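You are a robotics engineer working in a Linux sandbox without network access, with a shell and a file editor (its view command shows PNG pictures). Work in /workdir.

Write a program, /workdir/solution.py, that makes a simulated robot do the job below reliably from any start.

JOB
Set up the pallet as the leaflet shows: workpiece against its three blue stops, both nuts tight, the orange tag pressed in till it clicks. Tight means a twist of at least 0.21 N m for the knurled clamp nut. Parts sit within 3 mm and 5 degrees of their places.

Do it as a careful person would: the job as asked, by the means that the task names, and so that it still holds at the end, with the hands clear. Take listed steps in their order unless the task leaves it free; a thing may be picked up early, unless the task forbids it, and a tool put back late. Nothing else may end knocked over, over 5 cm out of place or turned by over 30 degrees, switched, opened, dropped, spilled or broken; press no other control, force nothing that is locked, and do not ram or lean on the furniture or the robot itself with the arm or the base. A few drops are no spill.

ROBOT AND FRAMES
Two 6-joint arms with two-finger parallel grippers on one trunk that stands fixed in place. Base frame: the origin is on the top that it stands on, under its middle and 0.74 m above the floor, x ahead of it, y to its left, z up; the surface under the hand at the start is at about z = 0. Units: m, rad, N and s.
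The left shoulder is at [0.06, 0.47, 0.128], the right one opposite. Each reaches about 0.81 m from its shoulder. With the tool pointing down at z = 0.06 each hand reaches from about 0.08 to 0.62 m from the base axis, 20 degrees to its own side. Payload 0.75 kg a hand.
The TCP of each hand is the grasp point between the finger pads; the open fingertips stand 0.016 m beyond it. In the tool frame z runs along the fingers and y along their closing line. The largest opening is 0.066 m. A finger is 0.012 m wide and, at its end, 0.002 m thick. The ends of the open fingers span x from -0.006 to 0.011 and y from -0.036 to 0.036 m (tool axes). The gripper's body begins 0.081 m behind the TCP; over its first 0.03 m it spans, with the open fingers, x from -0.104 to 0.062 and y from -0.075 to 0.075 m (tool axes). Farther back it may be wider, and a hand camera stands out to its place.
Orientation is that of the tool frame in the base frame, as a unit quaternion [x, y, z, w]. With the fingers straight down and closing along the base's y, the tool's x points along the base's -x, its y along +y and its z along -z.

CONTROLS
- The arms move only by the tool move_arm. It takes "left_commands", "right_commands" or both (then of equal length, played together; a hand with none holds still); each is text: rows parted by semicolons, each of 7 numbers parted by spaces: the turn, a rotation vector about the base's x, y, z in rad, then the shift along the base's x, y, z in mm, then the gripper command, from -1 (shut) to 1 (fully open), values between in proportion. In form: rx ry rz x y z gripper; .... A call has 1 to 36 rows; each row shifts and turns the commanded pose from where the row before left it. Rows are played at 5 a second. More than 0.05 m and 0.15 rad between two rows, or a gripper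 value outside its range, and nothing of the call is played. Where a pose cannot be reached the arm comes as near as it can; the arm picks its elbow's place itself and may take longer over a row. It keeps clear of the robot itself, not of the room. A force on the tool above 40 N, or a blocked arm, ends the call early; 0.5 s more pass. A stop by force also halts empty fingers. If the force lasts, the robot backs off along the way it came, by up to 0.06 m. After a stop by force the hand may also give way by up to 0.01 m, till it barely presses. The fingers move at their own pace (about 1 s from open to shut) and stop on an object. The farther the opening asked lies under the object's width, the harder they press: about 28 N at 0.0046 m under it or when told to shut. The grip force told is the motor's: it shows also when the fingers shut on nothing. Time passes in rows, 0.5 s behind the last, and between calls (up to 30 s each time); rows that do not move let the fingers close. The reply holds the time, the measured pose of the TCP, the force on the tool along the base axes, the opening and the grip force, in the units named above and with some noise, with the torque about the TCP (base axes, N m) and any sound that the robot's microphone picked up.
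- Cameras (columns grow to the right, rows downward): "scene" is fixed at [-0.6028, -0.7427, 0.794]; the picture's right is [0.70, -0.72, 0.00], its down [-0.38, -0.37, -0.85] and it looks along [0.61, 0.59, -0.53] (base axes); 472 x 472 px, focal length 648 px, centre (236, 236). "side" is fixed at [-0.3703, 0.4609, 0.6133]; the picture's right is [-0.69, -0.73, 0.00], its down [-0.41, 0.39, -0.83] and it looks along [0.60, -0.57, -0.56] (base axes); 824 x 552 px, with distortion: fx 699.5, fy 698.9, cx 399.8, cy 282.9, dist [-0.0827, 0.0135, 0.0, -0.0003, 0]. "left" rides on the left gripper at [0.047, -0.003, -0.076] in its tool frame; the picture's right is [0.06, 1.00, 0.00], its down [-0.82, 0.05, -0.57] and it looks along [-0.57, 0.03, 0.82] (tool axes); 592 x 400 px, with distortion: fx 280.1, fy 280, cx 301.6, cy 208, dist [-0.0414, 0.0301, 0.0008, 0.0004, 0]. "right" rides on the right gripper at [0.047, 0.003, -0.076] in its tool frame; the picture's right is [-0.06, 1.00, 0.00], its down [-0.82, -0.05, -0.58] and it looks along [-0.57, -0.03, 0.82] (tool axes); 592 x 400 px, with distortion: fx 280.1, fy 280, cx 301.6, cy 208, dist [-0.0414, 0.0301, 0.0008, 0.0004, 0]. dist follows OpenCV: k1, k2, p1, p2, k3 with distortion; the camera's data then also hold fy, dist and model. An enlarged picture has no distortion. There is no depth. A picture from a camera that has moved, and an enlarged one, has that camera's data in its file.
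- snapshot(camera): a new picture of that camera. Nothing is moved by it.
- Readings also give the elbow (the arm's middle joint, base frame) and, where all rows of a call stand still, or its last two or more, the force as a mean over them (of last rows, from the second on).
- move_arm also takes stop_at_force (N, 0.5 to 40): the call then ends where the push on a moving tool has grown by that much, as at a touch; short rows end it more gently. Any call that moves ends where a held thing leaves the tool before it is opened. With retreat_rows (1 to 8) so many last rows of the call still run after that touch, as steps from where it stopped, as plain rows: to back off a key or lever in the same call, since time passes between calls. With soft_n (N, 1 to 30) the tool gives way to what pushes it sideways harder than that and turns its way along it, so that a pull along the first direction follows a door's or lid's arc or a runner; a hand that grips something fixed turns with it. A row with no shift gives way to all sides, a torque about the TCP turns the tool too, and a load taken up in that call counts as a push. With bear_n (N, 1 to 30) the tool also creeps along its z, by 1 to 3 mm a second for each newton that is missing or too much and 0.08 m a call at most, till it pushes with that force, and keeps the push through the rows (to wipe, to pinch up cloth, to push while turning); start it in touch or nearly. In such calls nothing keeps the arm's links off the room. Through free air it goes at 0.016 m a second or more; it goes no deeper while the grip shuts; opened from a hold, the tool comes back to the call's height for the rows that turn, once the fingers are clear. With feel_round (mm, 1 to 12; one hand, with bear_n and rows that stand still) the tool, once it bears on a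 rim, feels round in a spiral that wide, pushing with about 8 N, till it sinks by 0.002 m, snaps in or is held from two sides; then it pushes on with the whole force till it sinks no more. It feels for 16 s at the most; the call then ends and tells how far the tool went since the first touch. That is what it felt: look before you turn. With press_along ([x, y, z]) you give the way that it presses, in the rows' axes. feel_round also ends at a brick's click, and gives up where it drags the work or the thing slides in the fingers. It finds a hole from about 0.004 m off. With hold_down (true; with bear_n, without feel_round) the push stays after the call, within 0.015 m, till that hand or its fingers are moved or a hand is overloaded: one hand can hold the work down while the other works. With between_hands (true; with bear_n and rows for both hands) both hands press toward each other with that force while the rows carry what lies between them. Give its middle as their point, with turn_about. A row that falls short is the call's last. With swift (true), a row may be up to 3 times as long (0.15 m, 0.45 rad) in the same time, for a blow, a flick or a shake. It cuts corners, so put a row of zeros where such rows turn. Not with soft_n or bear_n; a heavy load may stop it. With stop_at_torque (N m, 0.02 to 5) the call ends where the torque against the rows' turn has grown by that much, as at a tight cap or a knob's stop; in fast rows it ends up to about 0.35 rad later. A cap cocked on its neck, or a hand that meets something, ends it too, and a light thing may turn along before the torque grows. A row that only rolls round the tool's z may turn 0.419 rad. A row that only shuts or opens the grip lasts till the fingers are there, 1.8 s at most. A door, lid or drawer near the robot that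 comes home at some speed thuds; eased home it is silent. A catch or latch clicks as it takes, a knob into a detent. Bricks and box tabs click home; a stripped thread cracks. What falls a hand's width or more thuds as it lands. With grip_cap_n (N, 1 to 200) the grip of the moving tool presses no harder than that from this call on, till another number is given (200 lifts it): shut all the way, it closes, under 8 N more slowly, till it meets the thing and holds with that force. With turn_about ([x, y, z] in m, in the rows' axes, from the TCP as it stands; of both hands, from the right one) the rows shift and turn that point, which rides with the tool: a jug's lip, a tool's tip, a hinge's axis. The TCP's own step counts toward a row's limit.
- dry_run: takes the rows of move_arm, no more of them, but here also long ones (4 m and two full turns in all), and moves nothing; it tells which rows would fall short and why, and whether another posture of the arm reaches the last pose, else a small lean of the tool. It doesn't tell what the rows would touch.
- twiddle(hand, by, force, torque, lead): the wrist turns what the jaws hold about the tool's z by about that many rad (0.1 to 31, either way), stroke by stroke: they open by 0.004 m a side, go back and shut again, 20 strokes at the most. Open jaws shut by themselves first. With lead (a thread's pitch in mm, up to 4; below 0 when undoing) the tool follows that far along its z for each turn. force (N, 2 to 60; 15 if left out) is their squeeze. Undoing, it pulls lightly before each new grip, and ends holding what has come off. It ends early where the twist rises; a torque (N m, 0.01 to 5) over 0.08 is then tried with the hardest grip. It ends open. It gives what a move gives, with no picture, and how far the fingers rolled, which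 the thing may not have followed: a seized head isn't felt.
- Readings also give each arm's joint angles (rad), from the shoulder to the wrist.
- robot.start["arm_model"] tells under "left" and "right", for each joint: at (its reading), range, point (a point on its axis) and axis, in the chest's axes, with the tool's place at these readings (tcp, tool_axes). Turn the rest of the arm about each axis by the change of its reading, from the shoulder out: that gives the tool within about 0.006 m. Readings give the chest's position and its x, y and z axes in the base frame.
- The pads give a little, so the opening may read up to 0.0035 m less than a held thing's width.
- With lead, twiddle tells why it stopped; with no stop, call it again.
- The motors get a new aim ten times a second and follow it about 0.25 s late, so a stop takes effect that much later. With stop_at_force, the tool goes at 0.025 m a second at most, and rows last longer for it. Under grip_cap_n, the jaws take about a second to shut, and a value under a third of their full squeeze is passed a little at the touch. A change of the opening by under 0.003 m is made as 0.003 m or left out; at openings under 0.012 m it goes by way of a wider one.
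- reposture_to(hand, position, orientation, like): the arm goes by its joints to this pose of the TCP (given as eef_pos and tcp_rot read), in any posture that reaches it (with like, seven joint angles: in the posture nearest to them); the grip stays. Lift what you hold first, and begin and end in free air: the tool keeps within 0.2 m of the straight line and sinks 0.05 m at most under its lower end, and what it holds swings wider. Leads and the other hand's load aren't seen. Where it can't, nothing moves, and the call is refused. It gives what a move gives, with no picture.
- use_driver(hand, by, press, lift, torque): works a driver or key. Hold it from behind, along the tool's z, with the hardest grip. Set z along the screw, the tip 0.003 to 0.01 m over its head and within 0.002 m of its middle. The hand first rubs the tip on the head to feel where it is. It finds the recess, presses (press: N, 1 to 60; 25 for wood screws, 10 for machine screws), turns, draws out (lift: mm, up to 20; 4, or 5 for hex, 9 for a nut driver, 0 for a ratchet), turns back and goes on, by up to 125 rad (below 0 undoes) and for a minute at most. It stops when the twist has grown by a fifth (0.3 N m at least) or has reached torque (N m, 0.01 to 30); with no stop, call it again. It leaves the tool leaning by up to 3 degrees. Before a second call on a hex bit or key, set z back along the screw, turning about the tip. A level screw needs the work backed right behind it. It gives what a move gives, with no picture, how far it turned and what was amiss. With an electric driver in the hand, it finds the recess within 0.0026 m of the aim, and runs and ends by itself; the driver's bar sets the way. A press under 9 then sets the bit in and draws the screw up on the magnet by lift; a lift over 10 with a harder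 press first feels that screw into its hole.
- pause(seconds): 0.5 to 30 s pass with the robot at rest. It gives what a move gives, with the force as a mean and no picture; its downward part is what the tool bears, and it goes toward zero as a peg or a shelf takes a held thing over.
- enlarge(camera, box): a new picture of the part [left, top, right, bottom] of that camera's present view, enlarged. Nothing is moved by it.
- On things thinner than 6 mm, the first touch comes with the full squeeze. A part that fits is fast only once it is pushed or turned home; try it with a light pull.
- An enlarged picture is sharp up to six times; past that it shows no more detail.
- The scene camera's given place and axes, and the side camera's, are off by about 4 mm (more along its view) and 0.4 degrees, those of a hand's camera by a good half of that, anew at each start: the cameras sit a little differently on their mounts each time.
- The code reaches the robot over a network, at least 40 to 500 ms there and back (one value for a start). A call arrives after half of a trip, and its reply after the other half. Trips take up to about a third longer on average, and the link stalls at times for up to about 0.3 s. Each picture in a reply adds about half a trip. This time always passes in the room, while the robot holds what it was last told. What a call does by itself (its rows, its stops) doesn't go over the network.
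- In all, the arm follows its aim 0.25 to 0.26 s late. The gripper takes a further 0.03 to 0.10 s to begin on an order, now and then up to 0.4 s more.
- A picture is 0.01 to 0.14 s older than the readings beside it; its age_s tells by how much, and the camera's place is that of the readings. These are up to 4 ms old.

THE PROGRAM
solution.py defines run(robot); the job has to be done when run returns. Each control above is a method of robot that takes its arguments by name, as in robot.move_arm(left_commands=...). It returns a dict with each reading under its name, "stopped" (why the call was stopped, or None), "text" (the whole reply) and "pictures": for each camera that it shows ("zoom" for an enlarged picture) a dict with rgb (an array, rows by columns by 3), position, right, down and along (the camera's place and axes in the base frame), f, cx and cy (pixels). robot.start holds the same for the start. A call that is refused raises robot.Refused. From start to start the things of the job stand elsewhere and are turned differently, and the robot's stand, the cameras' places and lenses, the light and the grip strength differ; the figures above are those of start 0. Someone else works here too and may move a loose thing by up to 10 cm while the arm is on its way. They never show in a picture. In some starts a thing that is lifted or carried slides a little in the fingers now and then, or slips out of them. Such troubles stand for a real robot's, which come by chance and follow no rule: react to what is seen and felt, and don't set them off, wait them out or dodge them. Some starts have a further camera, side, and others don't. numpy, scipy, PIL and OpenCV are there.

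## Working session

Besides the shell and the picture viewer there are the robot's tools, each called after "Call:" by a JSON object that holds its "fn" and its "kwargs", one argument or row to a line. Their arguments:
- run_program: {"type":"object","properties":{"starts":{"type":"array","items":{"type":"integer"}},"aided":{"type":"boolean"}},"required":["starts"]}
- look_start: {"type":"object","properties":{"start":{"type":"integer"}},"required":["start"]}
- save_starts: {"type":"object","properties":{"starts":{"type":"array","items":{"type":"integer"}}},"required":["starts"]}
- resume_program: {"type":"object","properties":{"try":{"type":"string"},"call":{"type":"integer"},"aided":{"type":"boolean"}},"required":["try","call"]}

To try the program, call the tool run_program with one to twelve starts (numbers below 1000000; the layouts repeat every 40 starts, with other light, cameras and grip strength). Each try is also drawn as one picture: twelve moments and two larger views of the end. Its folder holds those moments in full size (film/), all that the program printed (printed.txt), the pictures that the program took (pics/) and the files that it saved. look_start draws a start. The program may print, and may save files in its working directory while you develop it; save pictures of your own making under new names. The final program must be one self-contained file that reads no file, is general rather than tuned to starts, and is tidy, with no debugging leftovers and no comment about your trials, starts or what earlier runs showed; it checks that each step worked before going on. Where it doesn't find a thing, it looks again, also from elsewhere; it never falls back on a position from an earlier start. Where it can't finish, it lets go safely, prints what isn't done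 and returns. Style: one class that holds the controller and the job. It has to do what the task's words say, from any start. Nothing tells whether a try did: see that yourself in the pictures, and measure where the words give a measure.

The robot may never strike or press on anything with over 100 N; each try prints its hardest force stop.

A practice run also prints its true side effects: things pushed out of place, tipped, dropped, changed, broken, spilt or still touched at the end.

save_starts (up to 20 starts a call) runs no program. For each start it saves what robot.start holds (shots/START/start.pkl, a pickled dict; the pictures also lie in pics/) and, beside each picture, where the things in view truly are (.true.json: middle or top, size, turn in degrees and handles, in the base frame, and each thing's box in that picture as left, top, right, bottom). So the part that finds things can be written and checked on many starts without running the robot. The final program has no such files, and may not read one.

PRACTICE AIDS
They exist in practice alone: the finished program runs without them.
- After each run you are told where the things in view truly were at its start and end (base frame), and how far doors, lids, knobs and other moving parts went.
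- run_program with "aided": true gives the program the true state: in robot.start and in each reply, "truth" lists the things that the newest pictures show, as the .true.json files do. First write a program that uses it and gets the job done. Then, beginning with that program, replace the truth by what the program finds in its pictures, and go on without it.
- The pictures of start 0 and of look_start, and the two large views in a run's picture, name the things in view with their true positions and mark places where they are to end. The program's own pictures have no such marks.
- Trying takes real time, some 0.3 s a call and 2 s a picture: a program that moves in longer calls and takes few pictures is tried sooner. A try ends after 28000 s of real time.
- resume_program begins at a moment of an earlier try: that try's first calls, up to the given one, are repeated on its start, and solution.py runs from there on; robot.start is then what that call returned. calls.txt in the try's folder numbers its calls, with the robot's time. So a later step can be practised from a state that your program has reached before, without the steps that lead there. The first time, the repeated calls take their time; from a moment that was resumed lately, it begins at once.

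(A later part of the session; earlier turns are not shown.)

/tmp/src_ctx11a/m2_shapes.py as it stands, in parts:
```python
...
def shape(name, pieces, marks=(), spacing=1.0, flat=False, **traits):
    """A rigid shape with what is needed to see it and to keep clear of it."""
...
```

View /tmp/ends_048.png

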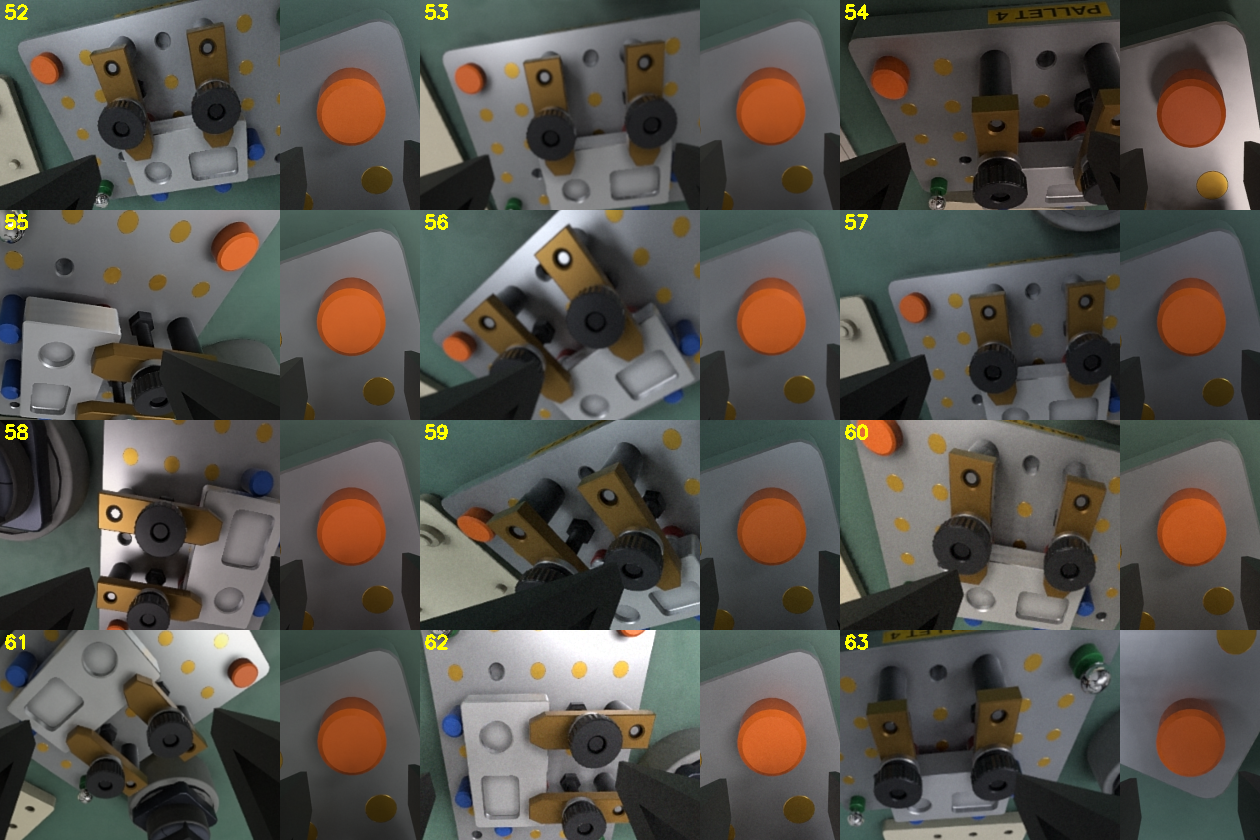

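Call:
{"fn": "run_program", "kwargs": {
  "starts": [104,105,106,107,108,109,110,111,112,113,114,115]
}}

```text
start 104: the program ran to its end; ended at 1371 s after 956 calls; force stops 0; side effects: none; picture: runs/049_start104/film.png
truly, at the start (base frame, m): grid pallet middle [0.145, -0.04, 0.047], turned -90.0 degrees; rest pad middle [0.106, 0.221, 0.022], turned -90.0 degrees; rest pad middle [0.106, 0.175, 0.022], turned -90.0 degrees; rest pad middle [0.11, 0.09, 0.01], turned 180.0 degrees; stop pin middle [0.198, 0.221, 0.031], turned -90.0 degrees; stop pin middle [0.198, 0.175, 0.031], turned -90.0 degrees; stop pin middle [0.198, 0.129, 0.031], turned -90.0 degrees; heel post middle [0.311, 0.24, 0.009], turned -90.0 degrees; heel post middle [0.244, 0.175, 0.038], turned -90.0 degrees; datum ball middle [0.152, 0.221, 0.031], turned -90.0 degrees; datum ball middle [0.152, 0.175, 0.031], turned -90.0 degrees; aluminium workpiece middle [0.254, -0.29, 0.025], turned -101.0 degrees; strap clamp middle [0.161, -0.252, 0.019], turned -101.0 degrees; thick washer middle [0.099, -0.208, 0.023], turned -101.0 degrees; strap clamp middle [0.153, -0.291, 0.019], turned -101.0 degrees; thick washer middle [0.08, -0.31, 0.023], turned -101.0 degrees
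truly, at the end (base frame, m): grid pallet middle [0.145, -0.04, 0.047], turned -90.0 degrees; rest pad middle [0.145, -0.01, 0.025], turned -179.0 degrees; rest pad middle [0.175, -0.04, 0.026], turned 21.0 degrees; rest pad middle [0.145, -0.07, 0.025], turned -54.0 degrees; stop pin middle [0.175, 0.02, 0.035], turned -128.0 degrees; stop pin middle [0.205, -0.07, 0.035], turned 104.0 degrees; stop pin middle [0.205, -0.01, 0.035], turned 11.0 degrees; heel post middle [0.085, -0.01, 0.042], turned 103.0 degrees; heel post middle [0.085, -0.07, 0.042], turned -156.0 degrees; datum ball middle [0.085, 0.05, 0.035], turned -91.0 degrees; datum ball middle [0.205, -0.13, 0.035], turned 136.0 degrees; aluminium workpiece middle [0.168, -0.037, 0.05], turned -90.0 degrees; strap clamp middle [0.114, -0.07, 0.068], turned -90.0 degrees; thick washer middle [0.115, -0.069, 0.077], turned 135.0 degrees; strap clamp middle [0.114, -0.01, 0.068], turned -91.0 degrees; thick washer middle [0.115, -0.01, 0.077], turned -46.0 degrees
carry out: left arm: stopped in row 3 (left hand): the held thing left the tool; the commanded pose is now the measured one
recover: the rest pad has slipped out
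carry out: left arm: stopped in row 5 (left hand): the held thing left the tool; the commanded pose is now the measured one
recover: the rest pad has slipped out
carry out: left arm: stopped in row 5 (left hand): the held thing left the tool; the commanded pose is now the measured one
recover: the rest pad has slipped out
The pallet is set up.

start 105: the program ran to its end; ended at 1461 s after 852 calls; force stops 0; side effects: none; picture: runs/049_start105/film.png
truly, at the start (base frame, m): grid pallet middle [0.145, -0.04, 0.047], turned -90.0 degrees; rest pad middle [0.106, 0.221, 0.022], turned -90.0 degrees; rest pad middle [0.106, 0.175, 0.022], turned -90.0 degrees; rest pad middle [0.106, 0.129, 0.022], turned -90.0 degrees; stop pin middle [0.305, 0.242, 0.008], turned -91.0 degrees; stop pin middle [0.226, 0.098, 0.022], turned -147.0 degrees; stop pin middle [0.198, 0.129, 0.031], turned -90.0 degrees; heel post middle [0.267, 0.097, 0.03], turned 103.0 degrees; heel post middle [0.244, 0.175, 0.038], turned -90.0 degrees; datum ball middle [0.129, 0.254, 0.022], turned 91.0 degrees; datum ball middle [0.152, 0.175, 0.031], turned -90.0 degrees; aluminium workpiece middle [0.178, -0.232, 0.025], turned -77.0 degrees; strap clamp middle [0.083, -0.245, 0.019], turned -87.0 degrees; thick washer middle [0.012, -0.217, 0.023], turned -87.0 degrees; strap clamp middle [0.085, -0.285, 0.019], turned -87.0 degrees; thick washer middle [0.018, -0.321, 0.023], turned -87.0 degrees
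truly, at the end (base frame, m): grid pallet middle [0.145, -0.04, 0.047], turned -90.0 degrees; rest pad middle [0.145, -0.07, 0.025], turned 168.0 degrees; rest pad middle [0.145, -0.01, 0.025], turned 163.0 degrees; rest pad middle [0.175, -0.04, 0.026], turned 150.0 degrees; stop pin middle [0.175, 0.02, 0.035], turned 33.0 degrees; stop pin middle [0.205, -0.07, 0.035], turned 56.0 degrees; stop pin middle [0.205, -0.01, 0.035], turned 11.0 degrees; heel post middle [0.085, -0.07, 0.042], turned 66.0 degrees; heel post middle [0.085, -0.01, 0.042], turned -118.0 degrees; datum ball middle [0.085, 0.05, 0.035], turned -115.0 degrees; datum ball middle [0.205, -0.13, 0.035], turned 117.0 degrees; aluminium workpiece middle [0.168, -0.038, 0.05], turned -91.0 degrees; strap clamp middle [0.114, -0.07, 0.068], turned -90.0 degrees; thick washer middle [0.115, -0.07, 0.077], turned 16.0 degrees; strap clamp middle [0.114, -0.01, 0.068], turned -90.0 degrees; thick washer middle [0.115, -0.009, 0.077], turned 154.0 degrees
carry out: left arm: stopped in row 6 (left hand): the held thing left the tool; the commanded pose is now the measured one
recover: the heel post has slipped out
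The pallet is set up.

start 106: the program ran to its end; ended at 1213 s after 792 calls; force stops 0; side effects: none; picture: runs/049_start106/film.png
truly, at the start (base frame, m): grid pallet middle [0.145, -0.04, 0.047], turned -90.0 degrees; rest pad middle [0.106, 0.221, 0.022], turned -90.0 degrees; rest pad middle [0.106, 0.175, 0.022], turned -90.0 degrees; rest pad middle [0.025, 0.119, 0.013], turned -87.0 degrees; stop pin middle [0.114, 0.255, 0.022], turned 15.0 degrees; stop pin middle [0.22, 0.097, 0.022], turned 90.0 degrees; stop pin middle [0.198, 0.129, 0.031], turned -90.0 degrees; heel post middle [0.278, 0.182, 0.03], turned 161.0 degrees; heel post middle [0.244, 0.175, 0.038], turned -90.0 degrees; datum ball middle [0.297, 0.233, 0.008], turned 86.0 degrees; datum ball middle [0.152, 0.175, 0.031], turned -90.0 degrees; aluminium workpiece middle [0.183, -0.259, 0.025], turned -103.0 degrees; strap clamp middle [0.091, -0.23, 0.019], turned -89.0 degrees; thick washer middle [0.021, -0.199, 0.023], turned -89.0 degrees; strap clamp middle [0.092, -0.27, 0.019], turned -89.0 degrees; thick washer middle [0.023, -0.303, 0.023], turned -89.0 degrees
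truly, at the end (base frame, m): grid pallet middle [0.145, -0.04, 0.047], turned -90.0 degrees; rest pad middle [0.145, -0.01, 0.025], turned 24.0 degrees; rest pad middle [0.175, -0.04, 0.026], turned 69.0 degrees; rest pad middle [0.145, -0.07, 0.025], turned 167.0 degrees; stop pin middle [0.175, 0.02, 0.035], turned 109.0 degrees; stop pin middle [0.205, -0.07, 0.035], turned -56.0 degrees; stop pin middle [0.205, -0.01, 0.035], turned 8.0 degrees; heel post middle [0.085, -0.01, 0.042], turned -103.0 degrees; heel post middle [0.085, -0.07, 0.042], turned 112.0 degrees; datum ball middle [0.085, 0.05, 0.035], turned -75.0 degrees; datum ball middle [0.205, -0.13, 0.035], turned 50.0 degrees; aluminium workpiece middle [0.168, -0.038, 0.05], turned -90.0 degrees; strap clamp middle [0.114, -0.07, 0.068], turned -91.0 degrees; thick washer middle [0.115, -0.07, 0.077], turned -40.0 degrees; strap clamp middle [0.114, -0.01, 0.068], turned -90.0 degrees; thick washer middle [0.115, -0.01, 0.077], turned 147.0 degrees
carry out: the strap is not where it was
The pallet is set up.

start 107: the program ran to its end; ended at 1227 s after 777 calls; force stops 0; side effects: none; picture: runs/049_start107/film.png
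truly, at the start (base frame, m): grid pallet middle [0.145, -0.04, 0.047], turned -90.0 degrees; rest pad middle [0.106, 0.221, 0.022], turned -90.0 degrees; rest pad middle [0.106, 0.175, 0.022], turned -90.0 degrees; rest pad middle [0.106, 0.129, 0.022], turned -90.0 degrees; stop pin middle [0.198, 0.221, 0.031], turned -90.0 degrees; stop pin middle [0.198, 0.175, 0.031], turned -90.0 degrees; stop pin middle [0.244, 0.073, 0.008], turned 179.0 degrees; heel post middle [0.279, 0.2, 0.03], turned 56.0 degrees; heel post middle [0.072, 0.196, 0.03], turned -102.0 degrees; datum ball middle [0.196, 0.255, 0.022], turned -163.0 degrees; datum ball middle [0.152, 0.175, 0.031], turned -90.0 degrees; aluminium workpiece middle [0.228, -0.29, 0.025], turned -100.0 degrees; strap clamp middle [0.135, -0.253, 0.019], turned -100.0 degrees; thick washer middle [0.072, -0.209, 0.023], turned -100.0 degrees; strap clamp middle [0.127, -0.292, 0.019], turned -100.0 degrees; thick washer middle [0.054, -0.311, 0.023], turned -100.0 degrees
truly, at the end (base frame, m): grid pallet middle [0.145, -0.04, 0.047], turned -90.0 degrees; rest pad middle [0.145, -0.07, 0.025], turned 149.0 degrees; rest pad middle [0.145, -0.01, 0.025], turned 174.0 degrees; rest pad middle [0.175, -0.04, 0.026], turned 75.0 degrees; stop pin middle [0.205, -0.07, 0.035], turned 101.0 degrees; stop pin middle [0.205, -0.01, 0.035], turned 11.0 degrees; stop pin middle [0.175, 0.021, 0.035], turned 78.0 degrees; heel post middle [0.085, -0.07, 0.042], turned 48.0 degrees; heel post middle [0.085, -0.01, 0.042], turned -3.0 degrees; datum ball middle [0.085, 0.05, 0.035], turned -83.0 degrees; datum ball middle [0.205, -0.13, 0.035], turned 141.0 degrees; aluminium workpiece middle [0.168, -0.037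, 0.05], turned -90.0 degrees; strap clamp middle [0.113, -0.07, 0.068], turned -91.0 degrees; thick washer middle [0.115, -0.069, 0.077], turned -151.0 degrees; strap clamp middle [0.114, -0.01, 0.068], turned -90.0 degrees; thick washer middle [0.115, -0.01, 0.077], turned 153.0 degrees
The pallet is set up.

start 108: the program ran to its end; ended at 1285 s after 890 calls; force stops 0; side effects: none; picture: runs/049_start108/film.png
truly, at the start (base frame, m): grid pallet middle [0.145, -0.04, 0.047], turned -90.0 degrees; rest pad middle [0.106, 0.224, 0.022], turned -93.0 degrees; rest pad middle [0.103, 0.178, 0.022], turned -93.0 degrees; rest pad middle [0.1, 0.132, 0.022], turned -93.0 degrees; stop pin middle [0.197, 0.219, 0.031], turned -93.0 degrees; stop pin middle [0.238, 0.077, 0.008], turned 16.0 degrees; stop pin middle [0.192, 0.127, 0.031], turned -93.0 degrees; heel post middle [0.309, 0.203, 0.009], turned -94.0 degrees; heel post middle [0.241, 0.17, 0.038], turned -93.0 degrees; datum ball middle [0.152, 0.221, 0.031], turned -93.0 degrees; datum ball middle [0.149, 0.176, 0.031], turned -93.0 degrees; aluminium workpiece middle [0.209, -0.274, 0.025], turned -93.0 degrees; strap clamp middle [0.111, -0.25, 0.019], turned -93.0 degrees; thick washer middle [0.044, -0.214, 0.023], turned -93.0 degrees; strap clamp middle [0.109, -0.29, 0.019], turned -93.0 degrees; thick washer middle [0.038, -0.318, 0.023], turned -93.0 degrees
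truly, at the end (base frame, m): grid pallet middle [0.145, -0.04, 0.047], turned -90.0 degrees; rest pad middle [0.145, -0.07, 0.025], turned 156.0 degrees; rest pad middle [0.145, -0.01, 0.025], turned -132.0 degrees; rest pad middle [0.175, -0.04, 0.026], turned 46.0 degrees; stop pin middle [0.205, -0.07, 0.035], turned 56.0 degrees; stop pin middle [0.175, 0.02, 0.035], turned 88.0 degrees; stop pin middle [0.205, -0.01, 0.035], turned 79.0 degrees; heel post middle [0.085, -0.01, 0.042], turned 53.0 degrees; heel post middle [0.085, -0.07, 0.042], turned -162.0 degrees; datum ball middle [0.085, 0.05, 0.035], turned -68.0 degrees; datum ball middle [0.205, -0.13, 0.035], turned 45.0 degrees; aluminium workpiece middle [0.168, -0.038, 0.05], turned -90.0 degrees; strap clamp middle [0.114, -0.069, 0.068], turned -90.0 degrees; thick washer middle [0.115, -0.07, 0.077], turned 169.0 degrees; strap clamp middle [0.114, -0.01, 0.068], turned -90.0 degrees; thick washer middle [0.115, -0.009, 0.077], turned 127.0 degrees
carry out: left arm: stopped in row 6 (left hand): the held thing left the tool; the commanded pose is now the measured one
recover: the rest pad has slipped out
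The pallet is set up.

start 109: the program ran to its end; ended at 1470 s after 819 calls; force stops 0; side effects: none; picture: runs/049_start109/film.png
truly, at the start (base frame, m): grid pallet middle [0.145, -0.04, 0.047], turned -90.0 degrees; rest pad middle [0.128, 0.224, 0.022], turned -88.0 degrees; rest pad middle [0.032, 0.174, 0.01], turned 92.0 degrees; rest pad middle [0.132, 0.132, 0.022], turned -88.0 degrees; stop pin middle [0.22, 0.228, 0.031], turned -88.0 degrees; stop pin middle [0.222, 0.182, 0.031], turned -88.0 degrees; stop pin middle [0.267, 0.098, 0.022], turned -30.0 degrees; heel post middle [0.266, 0.23, 0.038], turned -88.0 degrees; heel post middle [0.268, 0.184, 0.038], turned -88.0 degrees; datum ball middle [0.174, 0.226, 0.031], turned -88.0 degrees; datum ball middle [0.176, 0.18, 0.031], turned -88.0 degrees; aluminium workpiece middle [0.274, -0.277, 0.025], turned 76.0 degrees; strap clamp middle [0.208, -0.241, 0.019], turned 3.0 degrees; thick washer middle [0.1, -0.226, 0.023], turned -97.0 degrees; strap clamp middle [0.089, -0.271, 0.019], turned 76.0 degrees; thick washer middle [0.088, -0.329, 0.023], turned -97.0 degrees
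truly, at the end (base frame, m): grid pallet middle [0.145, -0.04, 0.047], turned -90.0 degrees; rest pad middle [0.145, -0.01, 0.025], turned 13.0 degrees; rest pad middle [0.145, -0.07, 0.025], turned 96.0 degrees; rest pad middle [0.175, -0.04, 0.026], turned 31.0 degrees; stop pin middle [0.175, 0.02, 0.035], turned -80.0 degrees; stop pin middle [0.205, -0.07, 0.035], turned 119.0 degrees; stop pin middle [0.205, -0.01, 0.035], turned 111.0 degrees; heel post middle [0.085, -0.01, 0.042], turned -79.0 degrees; heel post middle [0.085, -0.07, 0.042], turned 172.0 degrees; datum ball middle [0.085, 0.05, 0.035], turned -62.0 degrees; datum ball middle [0.205, -0.13, 0.035], turned 49.0 degrees; aluminium workpiece middle [0.168, -0.038, 0.05], turned -90.0 degrees; strap clamp middle [0.114, -0.07, 0.068], turned -91.0 degrees; thick washer middle [0.115, -0.069, 0.077], turned -17.0 degrees; strap clamp middle [0.114, -0.009, 0.068], turned -90.0 degrees; thick washer middle [0.115, -0.01, 0.077], turned 129.0 degrees
The pallet is set up.

start 110: the program ran to its end; ended at 1570 s after 1037 calls; force stops 0; side effects: none; picture: runs/049_start110/film.png
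truly, at the start (base frame, m): grid pallet middle [0.145, -0.04, 0.047], turned -90.0 degrees; rest pad middle [0.106, 0.221, 0.022], turned -90.0 degrees; rest pad middle [0.027, 0.173, 0.013], turned -150.0 degrees; rest pad middle [0.106, 0.129, 0.022], turned -90.0 degrees; stop pin middle [0.205, 0.251, 0.022], turned -155.0 degrees; stop pin middle [0.198, 0.175, 0.031], turned -90.0 degrees; stop pin middle [0.198, 0.129, 0.031], turned -90.0 degrees; heel post middle [0.279, 0.235, 0.03], turned -99.0 degrees; heel post middle [0.244, 0.175, 0.038], turned -90.0 degrees; datum ball middle [0.277, 0.095, 0.022], turned -14.0 degrees; datum ball middle [0.152, 0.175, 0.031], turned -90.0 degrees; aluminium workpiece middle [0.263, -0.265, 0.025], turned -88.0 degrees; strap clamp middle [0.163, -0.249, 0.019], turned -88.0 degrees; thick washer middle [0.093, -0.219, 0.023], turned -88.0 degrees; strap clamp middle [0.165, -0.289, 0.019], turned -88.0 degrees; thick washer middle [0.097, -0.323, 0.023], turned -88.0 degrees
truly, at the end (base frame, m): grid pallet middle [0.145, -0.04, 0.047], turned -90.0 degrees; rest pad middle [0.145, -0.01, 0.025], turned 12.0 degrees; rest pad middle [0.145, -0.07, 0.025], turned 80.0 degrees; rest pad middle [0.175, -0.04, 0.026], turned 39.0 degrees; stop pin middle [0.175, 0.02, 0.035], turned -147.0 degrees; stop pin middle [0.205, -0.07, 0.035], turned 34.0 degrees; stop pin middle [0.205, -0.01, 0.035], turned -168.0 degrees; heel post middle [0.085, -0.01, 0.042], turned 80.0 degrees; heel post middle [0.085, -0.07, 0.042], turned 179.0 degrees; datum ball middle [0.205, -0.13, 0.035], turned -159.0 degrees; datum ball middle [0.085, 0.05, 0.035], turned 39.0 degrees; aluminium workpiece middle [0.168, -0.038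, 0.05], turned -90.0 degrees; strap clamp middle [0.114, -0.07, 0.068], turned -90.0 degrees; thick washer middle [0.115, -0.069, 0.077], turned 28.0 degrees; strap clamp middle [0.113, -0.01, 0.068], turned -90.0 degrees; thick washer middle [0.116, -0.01, 0.077], turned -179.0 degrees
carry out: left arm: stopped in row 10 (left hand): the held thing left the tool; the commanded pose is now the measured one
recover: the stop pin has slipped out
carry out: the nut is not where it was
carry out: the nut is not where it was
carry out: the nut is not where it was
carry out: the nut is not where it was
carry out: the nut is not in its place
carry out: right arm: stopped in row 5 (right hand): the held thing left the tool; the commanded pose is now the measured one
recover: the nut has slipped out
The pallet is set up.

start 111: the program ran to its end; ended at 1322 s after 846 calls; force stops 0; side effects: none; picture: runs/049_start111/film.png
truly, at the start (base frame, m): grid pallet middle [0.145, -0.04, 0.047], turned -90.0 degrees; rest pad middle [0.193, 0.254, 0.013], turned 102.0 degrees; rest pad middle [0.106, 0.175, 0.022], turned -90.0 degrees; rest pad middle [0.212, 0.085, 0.01], turned -176.0 degrees; stop pin middle [0.198, 0.221, 0.031], turned -90.0 degrees; stop pin middle [0.198, 0.175, 0.031], turned -90.0 degrees; stop pin middle [0.26, 0.068, 0.008], turned 1.0 degrees; heel post middle [0.278, 0.22, 0.03], turned 19.0 degrees; heel post middle [0.244, 0.175, 0.038], turned -90.0 degrees; datum ball middle [0.152, 0.221, 0.031], turned -90.0 degrees; datum ball middle [0.152, 0.175, 0.031], turned -90.0 degrees; aluminium workpiece middle [0.262, -0.26, 0.025], turned -85.0 degrees; strap clamp middle [0.162, -0.248, 0.019], turned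 -85.0 degrees; thick washer middle [0.09, -0.222, 0.023], turned -85.0 degrees; strap clamp middle [0.165, -0.288, 0.019], turned -85.0 degrees; thick washer middle [0.099, -0.326, 0.023], turned -85.0 degrees
truly, at the end (base frame, m): grid pallet middle [0.145, -0.04, 0.047], turned -90.0 degrees; rest pad middle [0.145, -0.01, 0.025], turned -161.0 degrees; rest pad middle [0.175, -0.04, 0.026], turned 134.0 degrees; rest pad middle [0.145, -0.07, 0.025], turned -26.0 degrees; stop pin middle [0.205, -0.07, 0.035], turned 118.0 degrees; stop pin middle [0.205, -0.01, 0.035], turned -169.0 degrees; stop pin middle [0.175, 0.02, 0.035], turned -26.0 degrees; heel post middle [0.085, -0.01, 0.042], turned 66.0 degrees; heel post middle [0.085, -0.07, 0.042], turned -174.0 degrees; datum ball middle [0.085, 0.05, 0.035], turned 23.0 degrees; datum ball middle [0.205, -0.13, 0.035], turned 134.0 degrees; aluminium workpiece middle [0.168, -0.038, 0.05], turned -90.0 degrees; strap clamp middle [0.114, -0.07, 0.068], turned -90.0 degrees; thick washer middle [0.115, -0.069, 0.077], turned 110.0 degrees; strap clamp middle [0.114, -0.01, 0.068], turned -90.0 degrees; thick washer middle [0.115, -0.01, 0.077], turned 152.0 degrees
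The pallet is set up.

start 112: the program ran to its end; ended at 1508 s after 852 calls; force stops 0; side effects: none; picture: runs/049_start112/film.png
truly, at the start (base frame, m): grid pallet middle [0.145, -0.04, 0.047], turned -90.0 degrees; rest pad middle [0.106, 0.221, 0.022], turned -90.0 degrees; rest pad middle [0.106, 0.175, 0.022], turned -90.0 degrees; rest pad middle [0.106, 0.129, 0.022], turned -90.0 degrees; stop pin middle [0.198, 0.251, 0.022], turned -90.0 degrees; stop pin middle [0.198, 0.175, 0.031], turned -90.0 degrees; stop pin middle [0.192, 0.089, 0.018], turned -46.0 degrees; heel post middle [0.28, 0.193, 0.03], turned 120.0 degrees; heel post middle [0.242, 0.066, 0.009], turned 176.0 degrees; datum ball middle [0.152, 0.221, 0.031], turned -90.0 degrees; datum ball middle [0.152, 0.175, 0.031], turned -90.0 degrees; aluminium workpiece middle [0.235, -0.288, 0.025], turned -97.0 degrees; strap clamp middle [0.139, -0.256, 0.019], turned -97.0 degrees; thick washer middle [0.074, -0.216, 0.023], turned -97.0 degrees; strap clamp middle [0.134, -0.296, 0.019], turned -97.0 degrees; thick washer middle [0.062, -0.32, 0.023], turned -97.0 degrees
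truly, at the end (base frame, m): grid pallet middle [0.145, -0.04, 0.047], turned -90.0 degrees; rest pad middle [0.145, -0.07, 0.025], turned 161.0 degrees; rest pad middle [0.145, -0.01, 0.025], turned 165.0 degrees; rest pad middle [0.175, -0.04, 0.026], turned 131.0 degrees; stop pin middle [0.205, -0.07, 0.035], turned 42.0 degrees; stop pin middle [0.205, -0.01, 0.035], turned -13.0 degrees; stop pin middle [0.175, 0.02, 0.035], turned -124.0 degrees; heel post middle [0.085, -0.07, 0.042], turned 146.0 degrees; heel post middle [0.085, -0.01, 0.042], turned 171.0 degrees; datum ball middle [0.085, 0.05, 0.035], turned -57.0 degrees; datum ball middle [0.205, -0.13, 0.035], turned 53.0 degrees; aluminium workpiece middle [0.168, -0.037, 0.05], turned -90.0 degrees; strap clamp middle [0.114, -0.07, 0.068], turned -90.0 degrees; thick washer middle [0.115, -0.069, 0.077], turned 50.0 degrees; strap clamp middle [0.114, -0.01, 0.068], turned -90.0 degrees; thick washer middle [0.115, -0.009, 0.077], turned 164.0 degrees
carry out: something is in the way of the left hand
carry out: something is in the way of the left hand
The pallet is set up.

start 113: the program ran to its end; ended at 1291 s after 861 calls; force stops 0; side effects: none; picture: runs/049_start113/film.png
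truly, at the start (base frame, m): grid pallet middle [0.145, -0.04, 0.047], turned -90.0 degrees; rest pad middle [0.272, 0.294, 0.013], turned 137.0 degrees; rest pad middle [0.258, 0.047, 0.013], turned -25.0 degrees; rest pad middle [0.106, 0.129, 0.022], turned -90.0 degrees; stop pin middle [0.071, 0.245, 0.022], turned -173.0 degrees; stop pin middle [0.198, 0.175, 0.031], turned -90.0 degrees; stop pin middle [0.198, 0.129, 0.031], turned -90.0 degrees; heel post middle [0.184, 0.253, 0.03], turned -173.0 degrees; heel post middle [0.244, 0.175, 0.038], turned -90.0 degrees; datum ball middle [0.152, 0.221, 0.031], turned -90.0 degrees; datum ball middle [0.152, 0.175, 0.031], turned -90.0 degrees; aluminium workpiece middle [0.191, -0.248, 0.025], turned -88.0 degrees; strap clamp middle [0.1, -0.246, 0.019], turned -97.0 degrees; thick washer middle [0.036, -0.206, 0.023], turned -97.0 degrees; strap clamp middle [0.095, -0.286, 0.019], turned -97.0 degrees; thick washer middle [0.023, -0.309, 0.023], turned -97.0 degrees
truly, at the end (base frame, m): grid pallet middle [0.145, -0.04, 0.047], turned -90.0 degrees; rest pad middle [0.145, -0.07, 0.025], turned 51.0 degrees; rest pad middle [0.145, -0.01, 0.025], turned 138.0 degrees; rest pad middle [0.175, -0.04, 0.026], turned 38.0 degrees; stop pin middle [0.175, 0.02, 0.035], turned -153.0 degrees; stop pin middle [0.205, -0.07, 0.035], turned 101.0 degrees; stop pin middle [0.205, -0.01, 0.035], turned 56.0 degrees; heel post middle [0.085, -0.01, 0.042], turned -122.0 degrees; heel post middle [0.085, -0.07, 0.042], turned 168.0 degrees; datum ball middle [0.085, 0.05, 0.035], turned -72.0 degrees; datum ball middle [0.205, -0.13, 0.035], turned 124.0 degrees; aluminium workpiece middle [0.168, -0.038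, 0.05], turned -90.0 degrees; strap clamp middle [0.114, -0.07, 0.068], turned -91.0 degrees; thick washer middle [0.115, -0.069, 0.077], turned -46.0 degrees; strap clamp middle [0.114, -0.01, 0.068], turned -90.0 degrees; thick washer middle [0.114, -0.01, 0.077], turned 154.0 degrees
carry out: left arm: stopped in row 5 (left hand): the held thing left the tool; the commanded pose is now the measured one
recover: the stop pin has slipped out
carry out: left arm: stopped in row 5 (left hand): the held thing left the tool; the commanded pose is now the measured one
recover: the stop pin has slipped out
The pallet is set up.

start 114: the program ran to its end; ended at 1447 s after 796 calls; force stops 0; side effects: none; picture: runs/049_start114/film.png
truly, at the start (base frame, m): grid pallet middle [0.145, -0.04, 0.047], turned -90.0 degrees; rest pad middle [0.09, 0.242, 0.022], turned -87.0 degrees; rest pad middle [0.092, 0.196, 0.022], turned -87.0 degrees; rest pad middle [0.094, 0.15, 0.022], turned -87.0 degrees; stop pin middle [0.114, 0.096, 0.022], turned -80.0 degrees; stop pin middle [0.184, 0.2, 0.031], turned -87.0 degrees; stop pin middle [0.186, 0.154, 0.031], turned -87.0 degrees; heel post middle [0.227, 0.248, 0.038], turned -87.0 degrees; heel post middle [0.23, 0.202, 0.038], turned -87.0 degrees; datum ball middle [0.28, 0.131, 0.022], turned -161.0 degrees; datum ball middle [0.138, 0.198, 0.031], turned -87.0 degrees; aluminium workpiece middle [0.227, -0.298, 0.025], turned 89.0 degrees; strap clamp middle [0.134, -0.246, 0.019], turned -92.0 degrees; thick washer middle [0.066, -0.211, 0.023], turned -92.0 degrees; strap clamp middle [0.133, -0.286, 0.019], turned -92.0 degrees; thick washer middle [0.063, -0.315, 0.023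], turned -92.0 degrees
truly, at the end (base frame, m): grid pallet middle [0.145, -0.04, 0.047], turned -90.0 degrees; rest pad middle [0.145, -0.07, 0.025], turned 167.0 degrees; rest pad middle [0.145, -0.01, 0.025], turned 164.0 degrees; rest pad middle [0.175, -0.04, 0.026], turned 86.0 degrees; stop pin middle [0.205, -0.01, 0.035], turned 73.0 degrees; stop pin middle [0.175, 0.021, 0.035], turned -147.0 degrees; stop pin middle [0.205, -0.07, 0.035], turned 123.0 degrees; heel post middle [0.085, -0.01, 0.042], turned -34.0 degrees; heel post middle [0.085, -0.07, 0.042], turned -170.0 degrees; datum ball middle [0.205, -0.13, 0.035], turned 52.0 degrees; datum ball middle [0.085, 0.05, 0.035], turned 44.0 degrees; aluminium workpiece middle [0.168, -0.037, 0.05], turned -91.0 degrees; strap clamp middle [0.114, -0.01, 0.068], turned -90.0 degrees; thick washer middle [0.115, -0.07, 0.077], turned 21.0 degrees; strap clamp middle [0.114, -0.07, 0.068], turned -91.0 degrees; thick washer middle [0.115, -0.01, 0.077], turned 179.0 degrees
carry out: right arm: stopped in row 6 (right hand): the held thing left the tool; the commanded pose is now the measured one
recover: the strap has slipped out
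The pallet is set up.

start 115: the program ran to its end; ended at 1483 s after 793 calls; force stops 0; side effects: none; picture: runs/049_start115/film.png
truly, at the start (base frame, m): grid pallet middle [0.145, -0.04, 0.047], turned -90.0 degrees; rest pad middle [0.106, 0.221, 0.022], turned -90.0 degrees; rest pad middle [0.106, 0.175, 0.022], turned -90.0 degrees; rest pad middle [0.109, 0.084, 0.01], turned 120.0 degrees; stop pin middle [0.198, 0.221, 0.031], turned -90.0 degrees; stop pin middle [0.198, 0.175, 0.031], turned -90.0 degrees; stop pin middle [0.198, 0.129, 0.031], turned -90.0 degrees; heel post middle [0.244, 0.221, 0.038], turned -90.0 degrees; heel post middle [0.244, 0.175, 0.038], turned -90.0 degrees; datum ball middle [0.149, 0.255, 0.022], turned -144.0 degrees; datum ball middle [0.152, 0.175, 0.031], turned -90.0 degrees; aluminium workpiece middle [0.249, -0.244, 0.025], turned -90.0 degrees; strap clamp middle [0.15, -0.224, 0.019], turned -90.0 degrees; thick washer middle [0.081, -0.192, 0.023], turned -90.0 degrees; strap clamp middle [0.15, -0.264, 0.019], turned -90.0 degrees; thick washer middle [0.081, -0.296, 0.023], turned -90.0 degrees
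truly, at the end (base frame, m): grid pallet middle [0.145, -0.04, 0.047], turned -90.0 degrees; rest pad middle [0.145, -0.01, 0.025], turned 14.0 degrees; rest pad middle [0.175, -0.04, 0.026], turned 50.0 degrees; rest pad middle [0.145, -0.07, 0.025], turned 101.0 degrees; stop pin middle [0.175, 0.02, 0.035], turned 169.0 degrees; stop pin middle [0.205, -0.07, 0.035], turned 106.0 degrees; stop pin middle [0.205, -0.01, 0.035], turned -12.0 degrees; heel post middle [0.085, -0.01, 0.042], turned -36.0 degrees; heel post middle [0.085, -0.07, 0.042], turned 170.0 degrees; datum ball middle [0.085, 0.05, 0.035], turned -86.0 degrees; datum ball middle [0.205, -0.13, 0.035], turned 131.0 degrees; aluminium workpiece middle [0.168, -0.037, 0.05], turned -90.0 degrees; strap clamp middle [0.114, -0.009, 0.068], turned -90.0 degrees; thick washer middle [0.115, -0.069, 0.077], turned -158.0 degrees; strap clamp middle [0.114, -0.07, 0.068], turned -90.0 degrees; thick washer middle [0.115, -0.01, 0.077], turned -165.0 degrees
The pallet is set up.
```

```bash
cd /workdir; python3 dev/ends.py 049; python3 - <<'EOF'
import glob,os,cv2,numpy as np
d='/workdir/runs/049_start110'
P=sorted(glob.glob(d+'/pics/*.png'),key=lambda f:int(os.path.basename(f).split('_')[0]))
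Z=[f for f in P if 'zoom' in f]
print([os.path.basename(f)[:-9] for f in Z[-75:]])
sel=Z[-62:-14]
T=[]
for f in sel:
    im=cv2.resize(cv2.imread(f),(160,108),interpolation=cv2.INTER_AREA); cv2.putText(im,os.path.basename(f)[:-9],(2,12),0,.4,(0,255,255),1); T.append(im)
if os.path.exists('/tmp/z110.png'): os.remove('/tmp/z110.png')
cv2.imwrite('/tmp/z110.png',np.vstack([np.hstack(T[i:i+8]) for i in range(0,48,8)]))
EOF
```

```text
['573', '575', '587', '591', '594', '596', '602', '604', '616', '620', '623', '633', '642', '651', '661', '671', '682', '690', '700', '712', '714', '718', '720', '723', '726', '728', '731', '736', '738', '741', '745', '772', '800', '802', '807', '809', '811', '814', '816', '822', '824', '840', '844', '871', '873', '877', '903', '905', '911', '914', '917', '919', '929', '931', '943', '947', '951', '959', '968', '979', '988', '996', '1005', '1016', '1028', '1032', '1045', '1048', '1050', '1055', '1057', '1072', '1076', '1079', '1087']
```

View /tmp/ends_049.png

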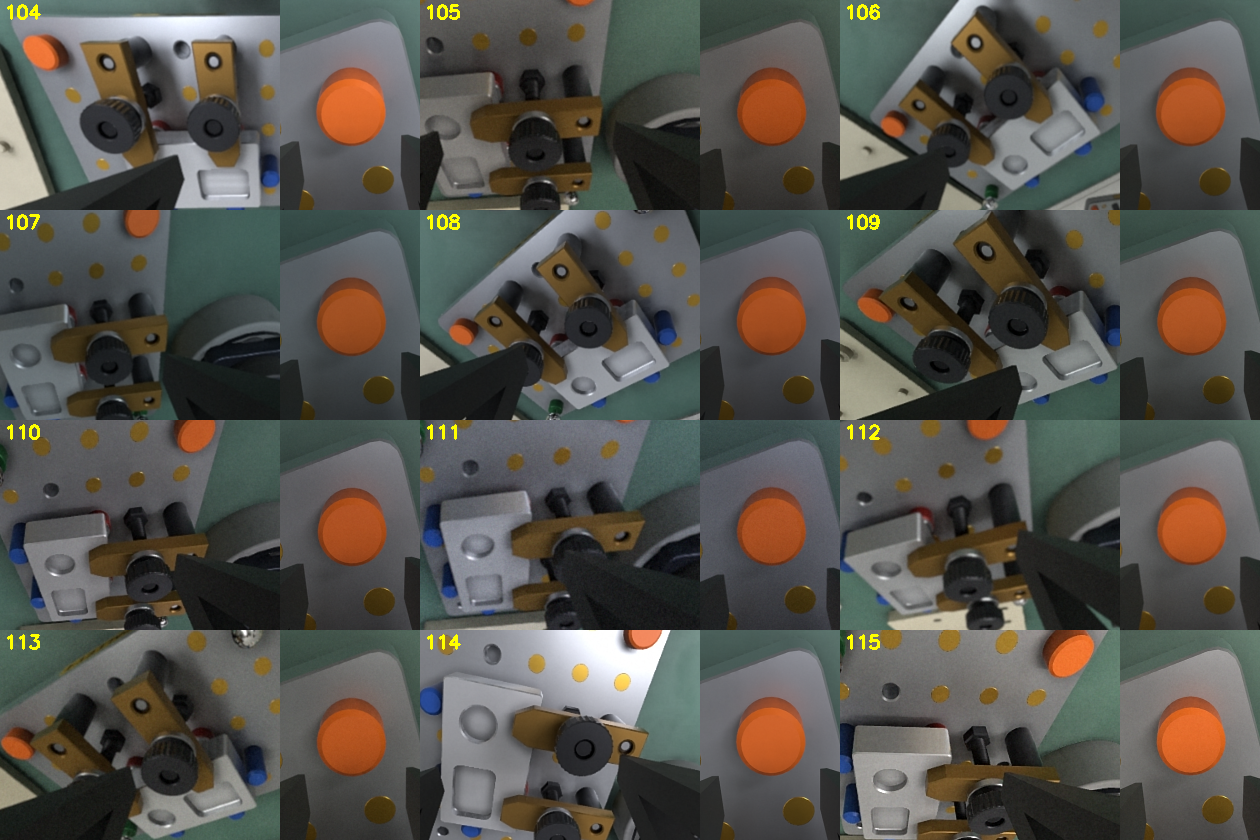

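View /tmp/z110.png

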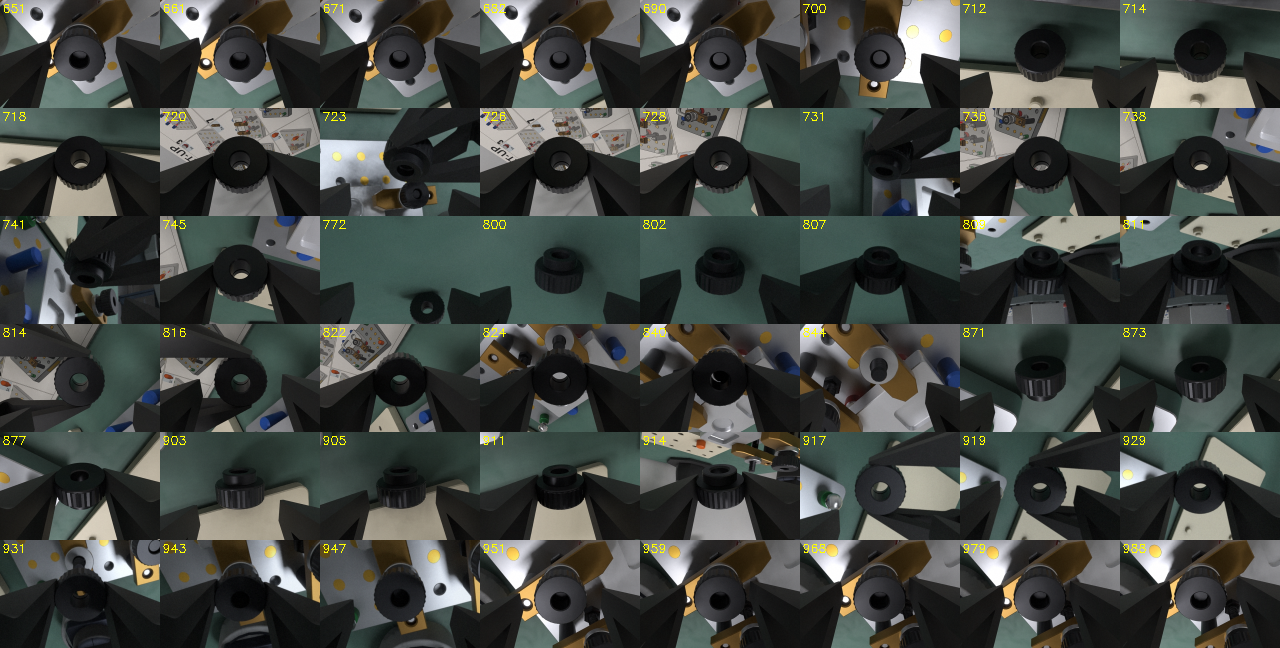

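```bash
cd /workdir && python3 - <<'EOF'
import glob,os,cv2,numpy as np
d='/workdir/runs/049_start110/pics/'
T=[]
for n in (712,714,718,723,731,741,745,772,811,816,822,840):
    im=cv2.imread(d+f'{n}_zoom.png'); h,w=im.shape[:2]
    im=(255*(im/255.)**0.5).astype(np.uint8)
    im=cv2.resize(im[:,w//2-h*6//10:w//2+h*6//10] if n!=772 else im[:,w-h*12//10:],(300,250),interpolation=cv2.INTER_AREA); cv2.putText(im,str(n),(2,14),0,.5,(0,255,255),1); T.append(im)
if os.path.exists('/tmp/z110b.png'): os.remove('/tmp/z110b.png')
cv2.imwrite('/tmp/z110b.png',np.vstack([np.hstack(T[i:i+4]) for i in range(0,12,4)]))
EOF
ls runs | grep -E "_start30$|_start70$"; grep -hE "found nut|handover|choice" runs/038_start70/trace.txt | tail -12 | cut -c1-140;  grep -hE "found nut" runs/038_start70/trace.txt runs/037_start30/trace.txt
```

```text
037_start30
038_start70
391 t633 choice left 3.4 [[-0.    0.   -1.  ] [-1.93  0.52 35.  ]] [[ -0.     0.    -1.  ] [276.63 234.73  47.  ]]
426 t686 choice right 3.7 [[-0.  0. -1.] [ 6.  0. 22.]] [[   0.     -0.     -1.  ] [ 261.81 -271.09   35.01]]
452 t720 choice right 4.6 [[-0.   0.  -1. ] [ 6.   0.  18.5]] [[  -0.      0.     -1.  ] [ 168.98 -248.43   31.51]]
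476 t747 choice right 5.5 [[-0.   0.  -1. ] [14.   0.  18.5]] [[  -0.      0.     -1.  ] [ 178.45 -287.96   31.5 ]]
507 t795 choice right 10.8 [[-0.17  0.   -0.98] [25.97  0.   17.98]] [[  -0.15   -0.22   -0.96] [ 222.51 -180.75   27.69]]
536 t832 choice right 5.7 [[ 0.    0.   -1.  ] [ 1.41  1.41 12.5 ]] [[   0.     -0.     -1.  ] [  93.07 -217.94   33.5 ]]
560 t860 choice right 7.2 [[-0.12 -0.12 -0.98] [ 3.17  3.17 16.93]] [[  -0.11   -0.13   -0.98] [  98.26 -319.86   37.93]]
588 t895 choice right 3.2 [[-0.   -0.   -1.  ] [-1.73 -1.   22.  ]] [[   0.      0.     -1.  ] [ 158.2  -320.92   35.  ]]
704 t1062 found nut [ 133.88 -172.46   14.9 ] [0.32 0.95 0.  ] 0.73 0.43
704 t1062 choice right 11.6 [[  0.98   0.     0.17] [-10.2    0.    12.23]] [[   0.05    0.17   -0.98] [ 134.02 -172.26   25.1 ]]
713 t1078 handover 5.7 [ 184.93 -108.25  145.3 ] [[ 0.  0. -1.] [ 0.  2. 22.]]
831 t1249 choice right 5.3 [[-0.17 -0.3  -0.94] [ 1.11  1.93 21.46]] [[  0.05   0.34  -0.94] [150.93 126.74  42.46]]
52 t92 found nut [ 153.58 -180.34   15.14] [-0.05  0.82  0.57] 0.75 0.66
52 t92 found nut [ 157.61 -322.82   25.  ] [-0. -0.  1.] 0.81 0.47
704 t1062 found nut [ 133.88 -172.46   14.9 ] [0.32 0.95 0.  ] 0.73 0.43
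52 t111 found nut [ 155.41 -181.13   15.31] [-0.05  0.84  0.55] 0.63 0.65
52 t111 found nut [ 159.21 -323.69   25.  ] [0. 0. 1.] 0.77 0.53
```

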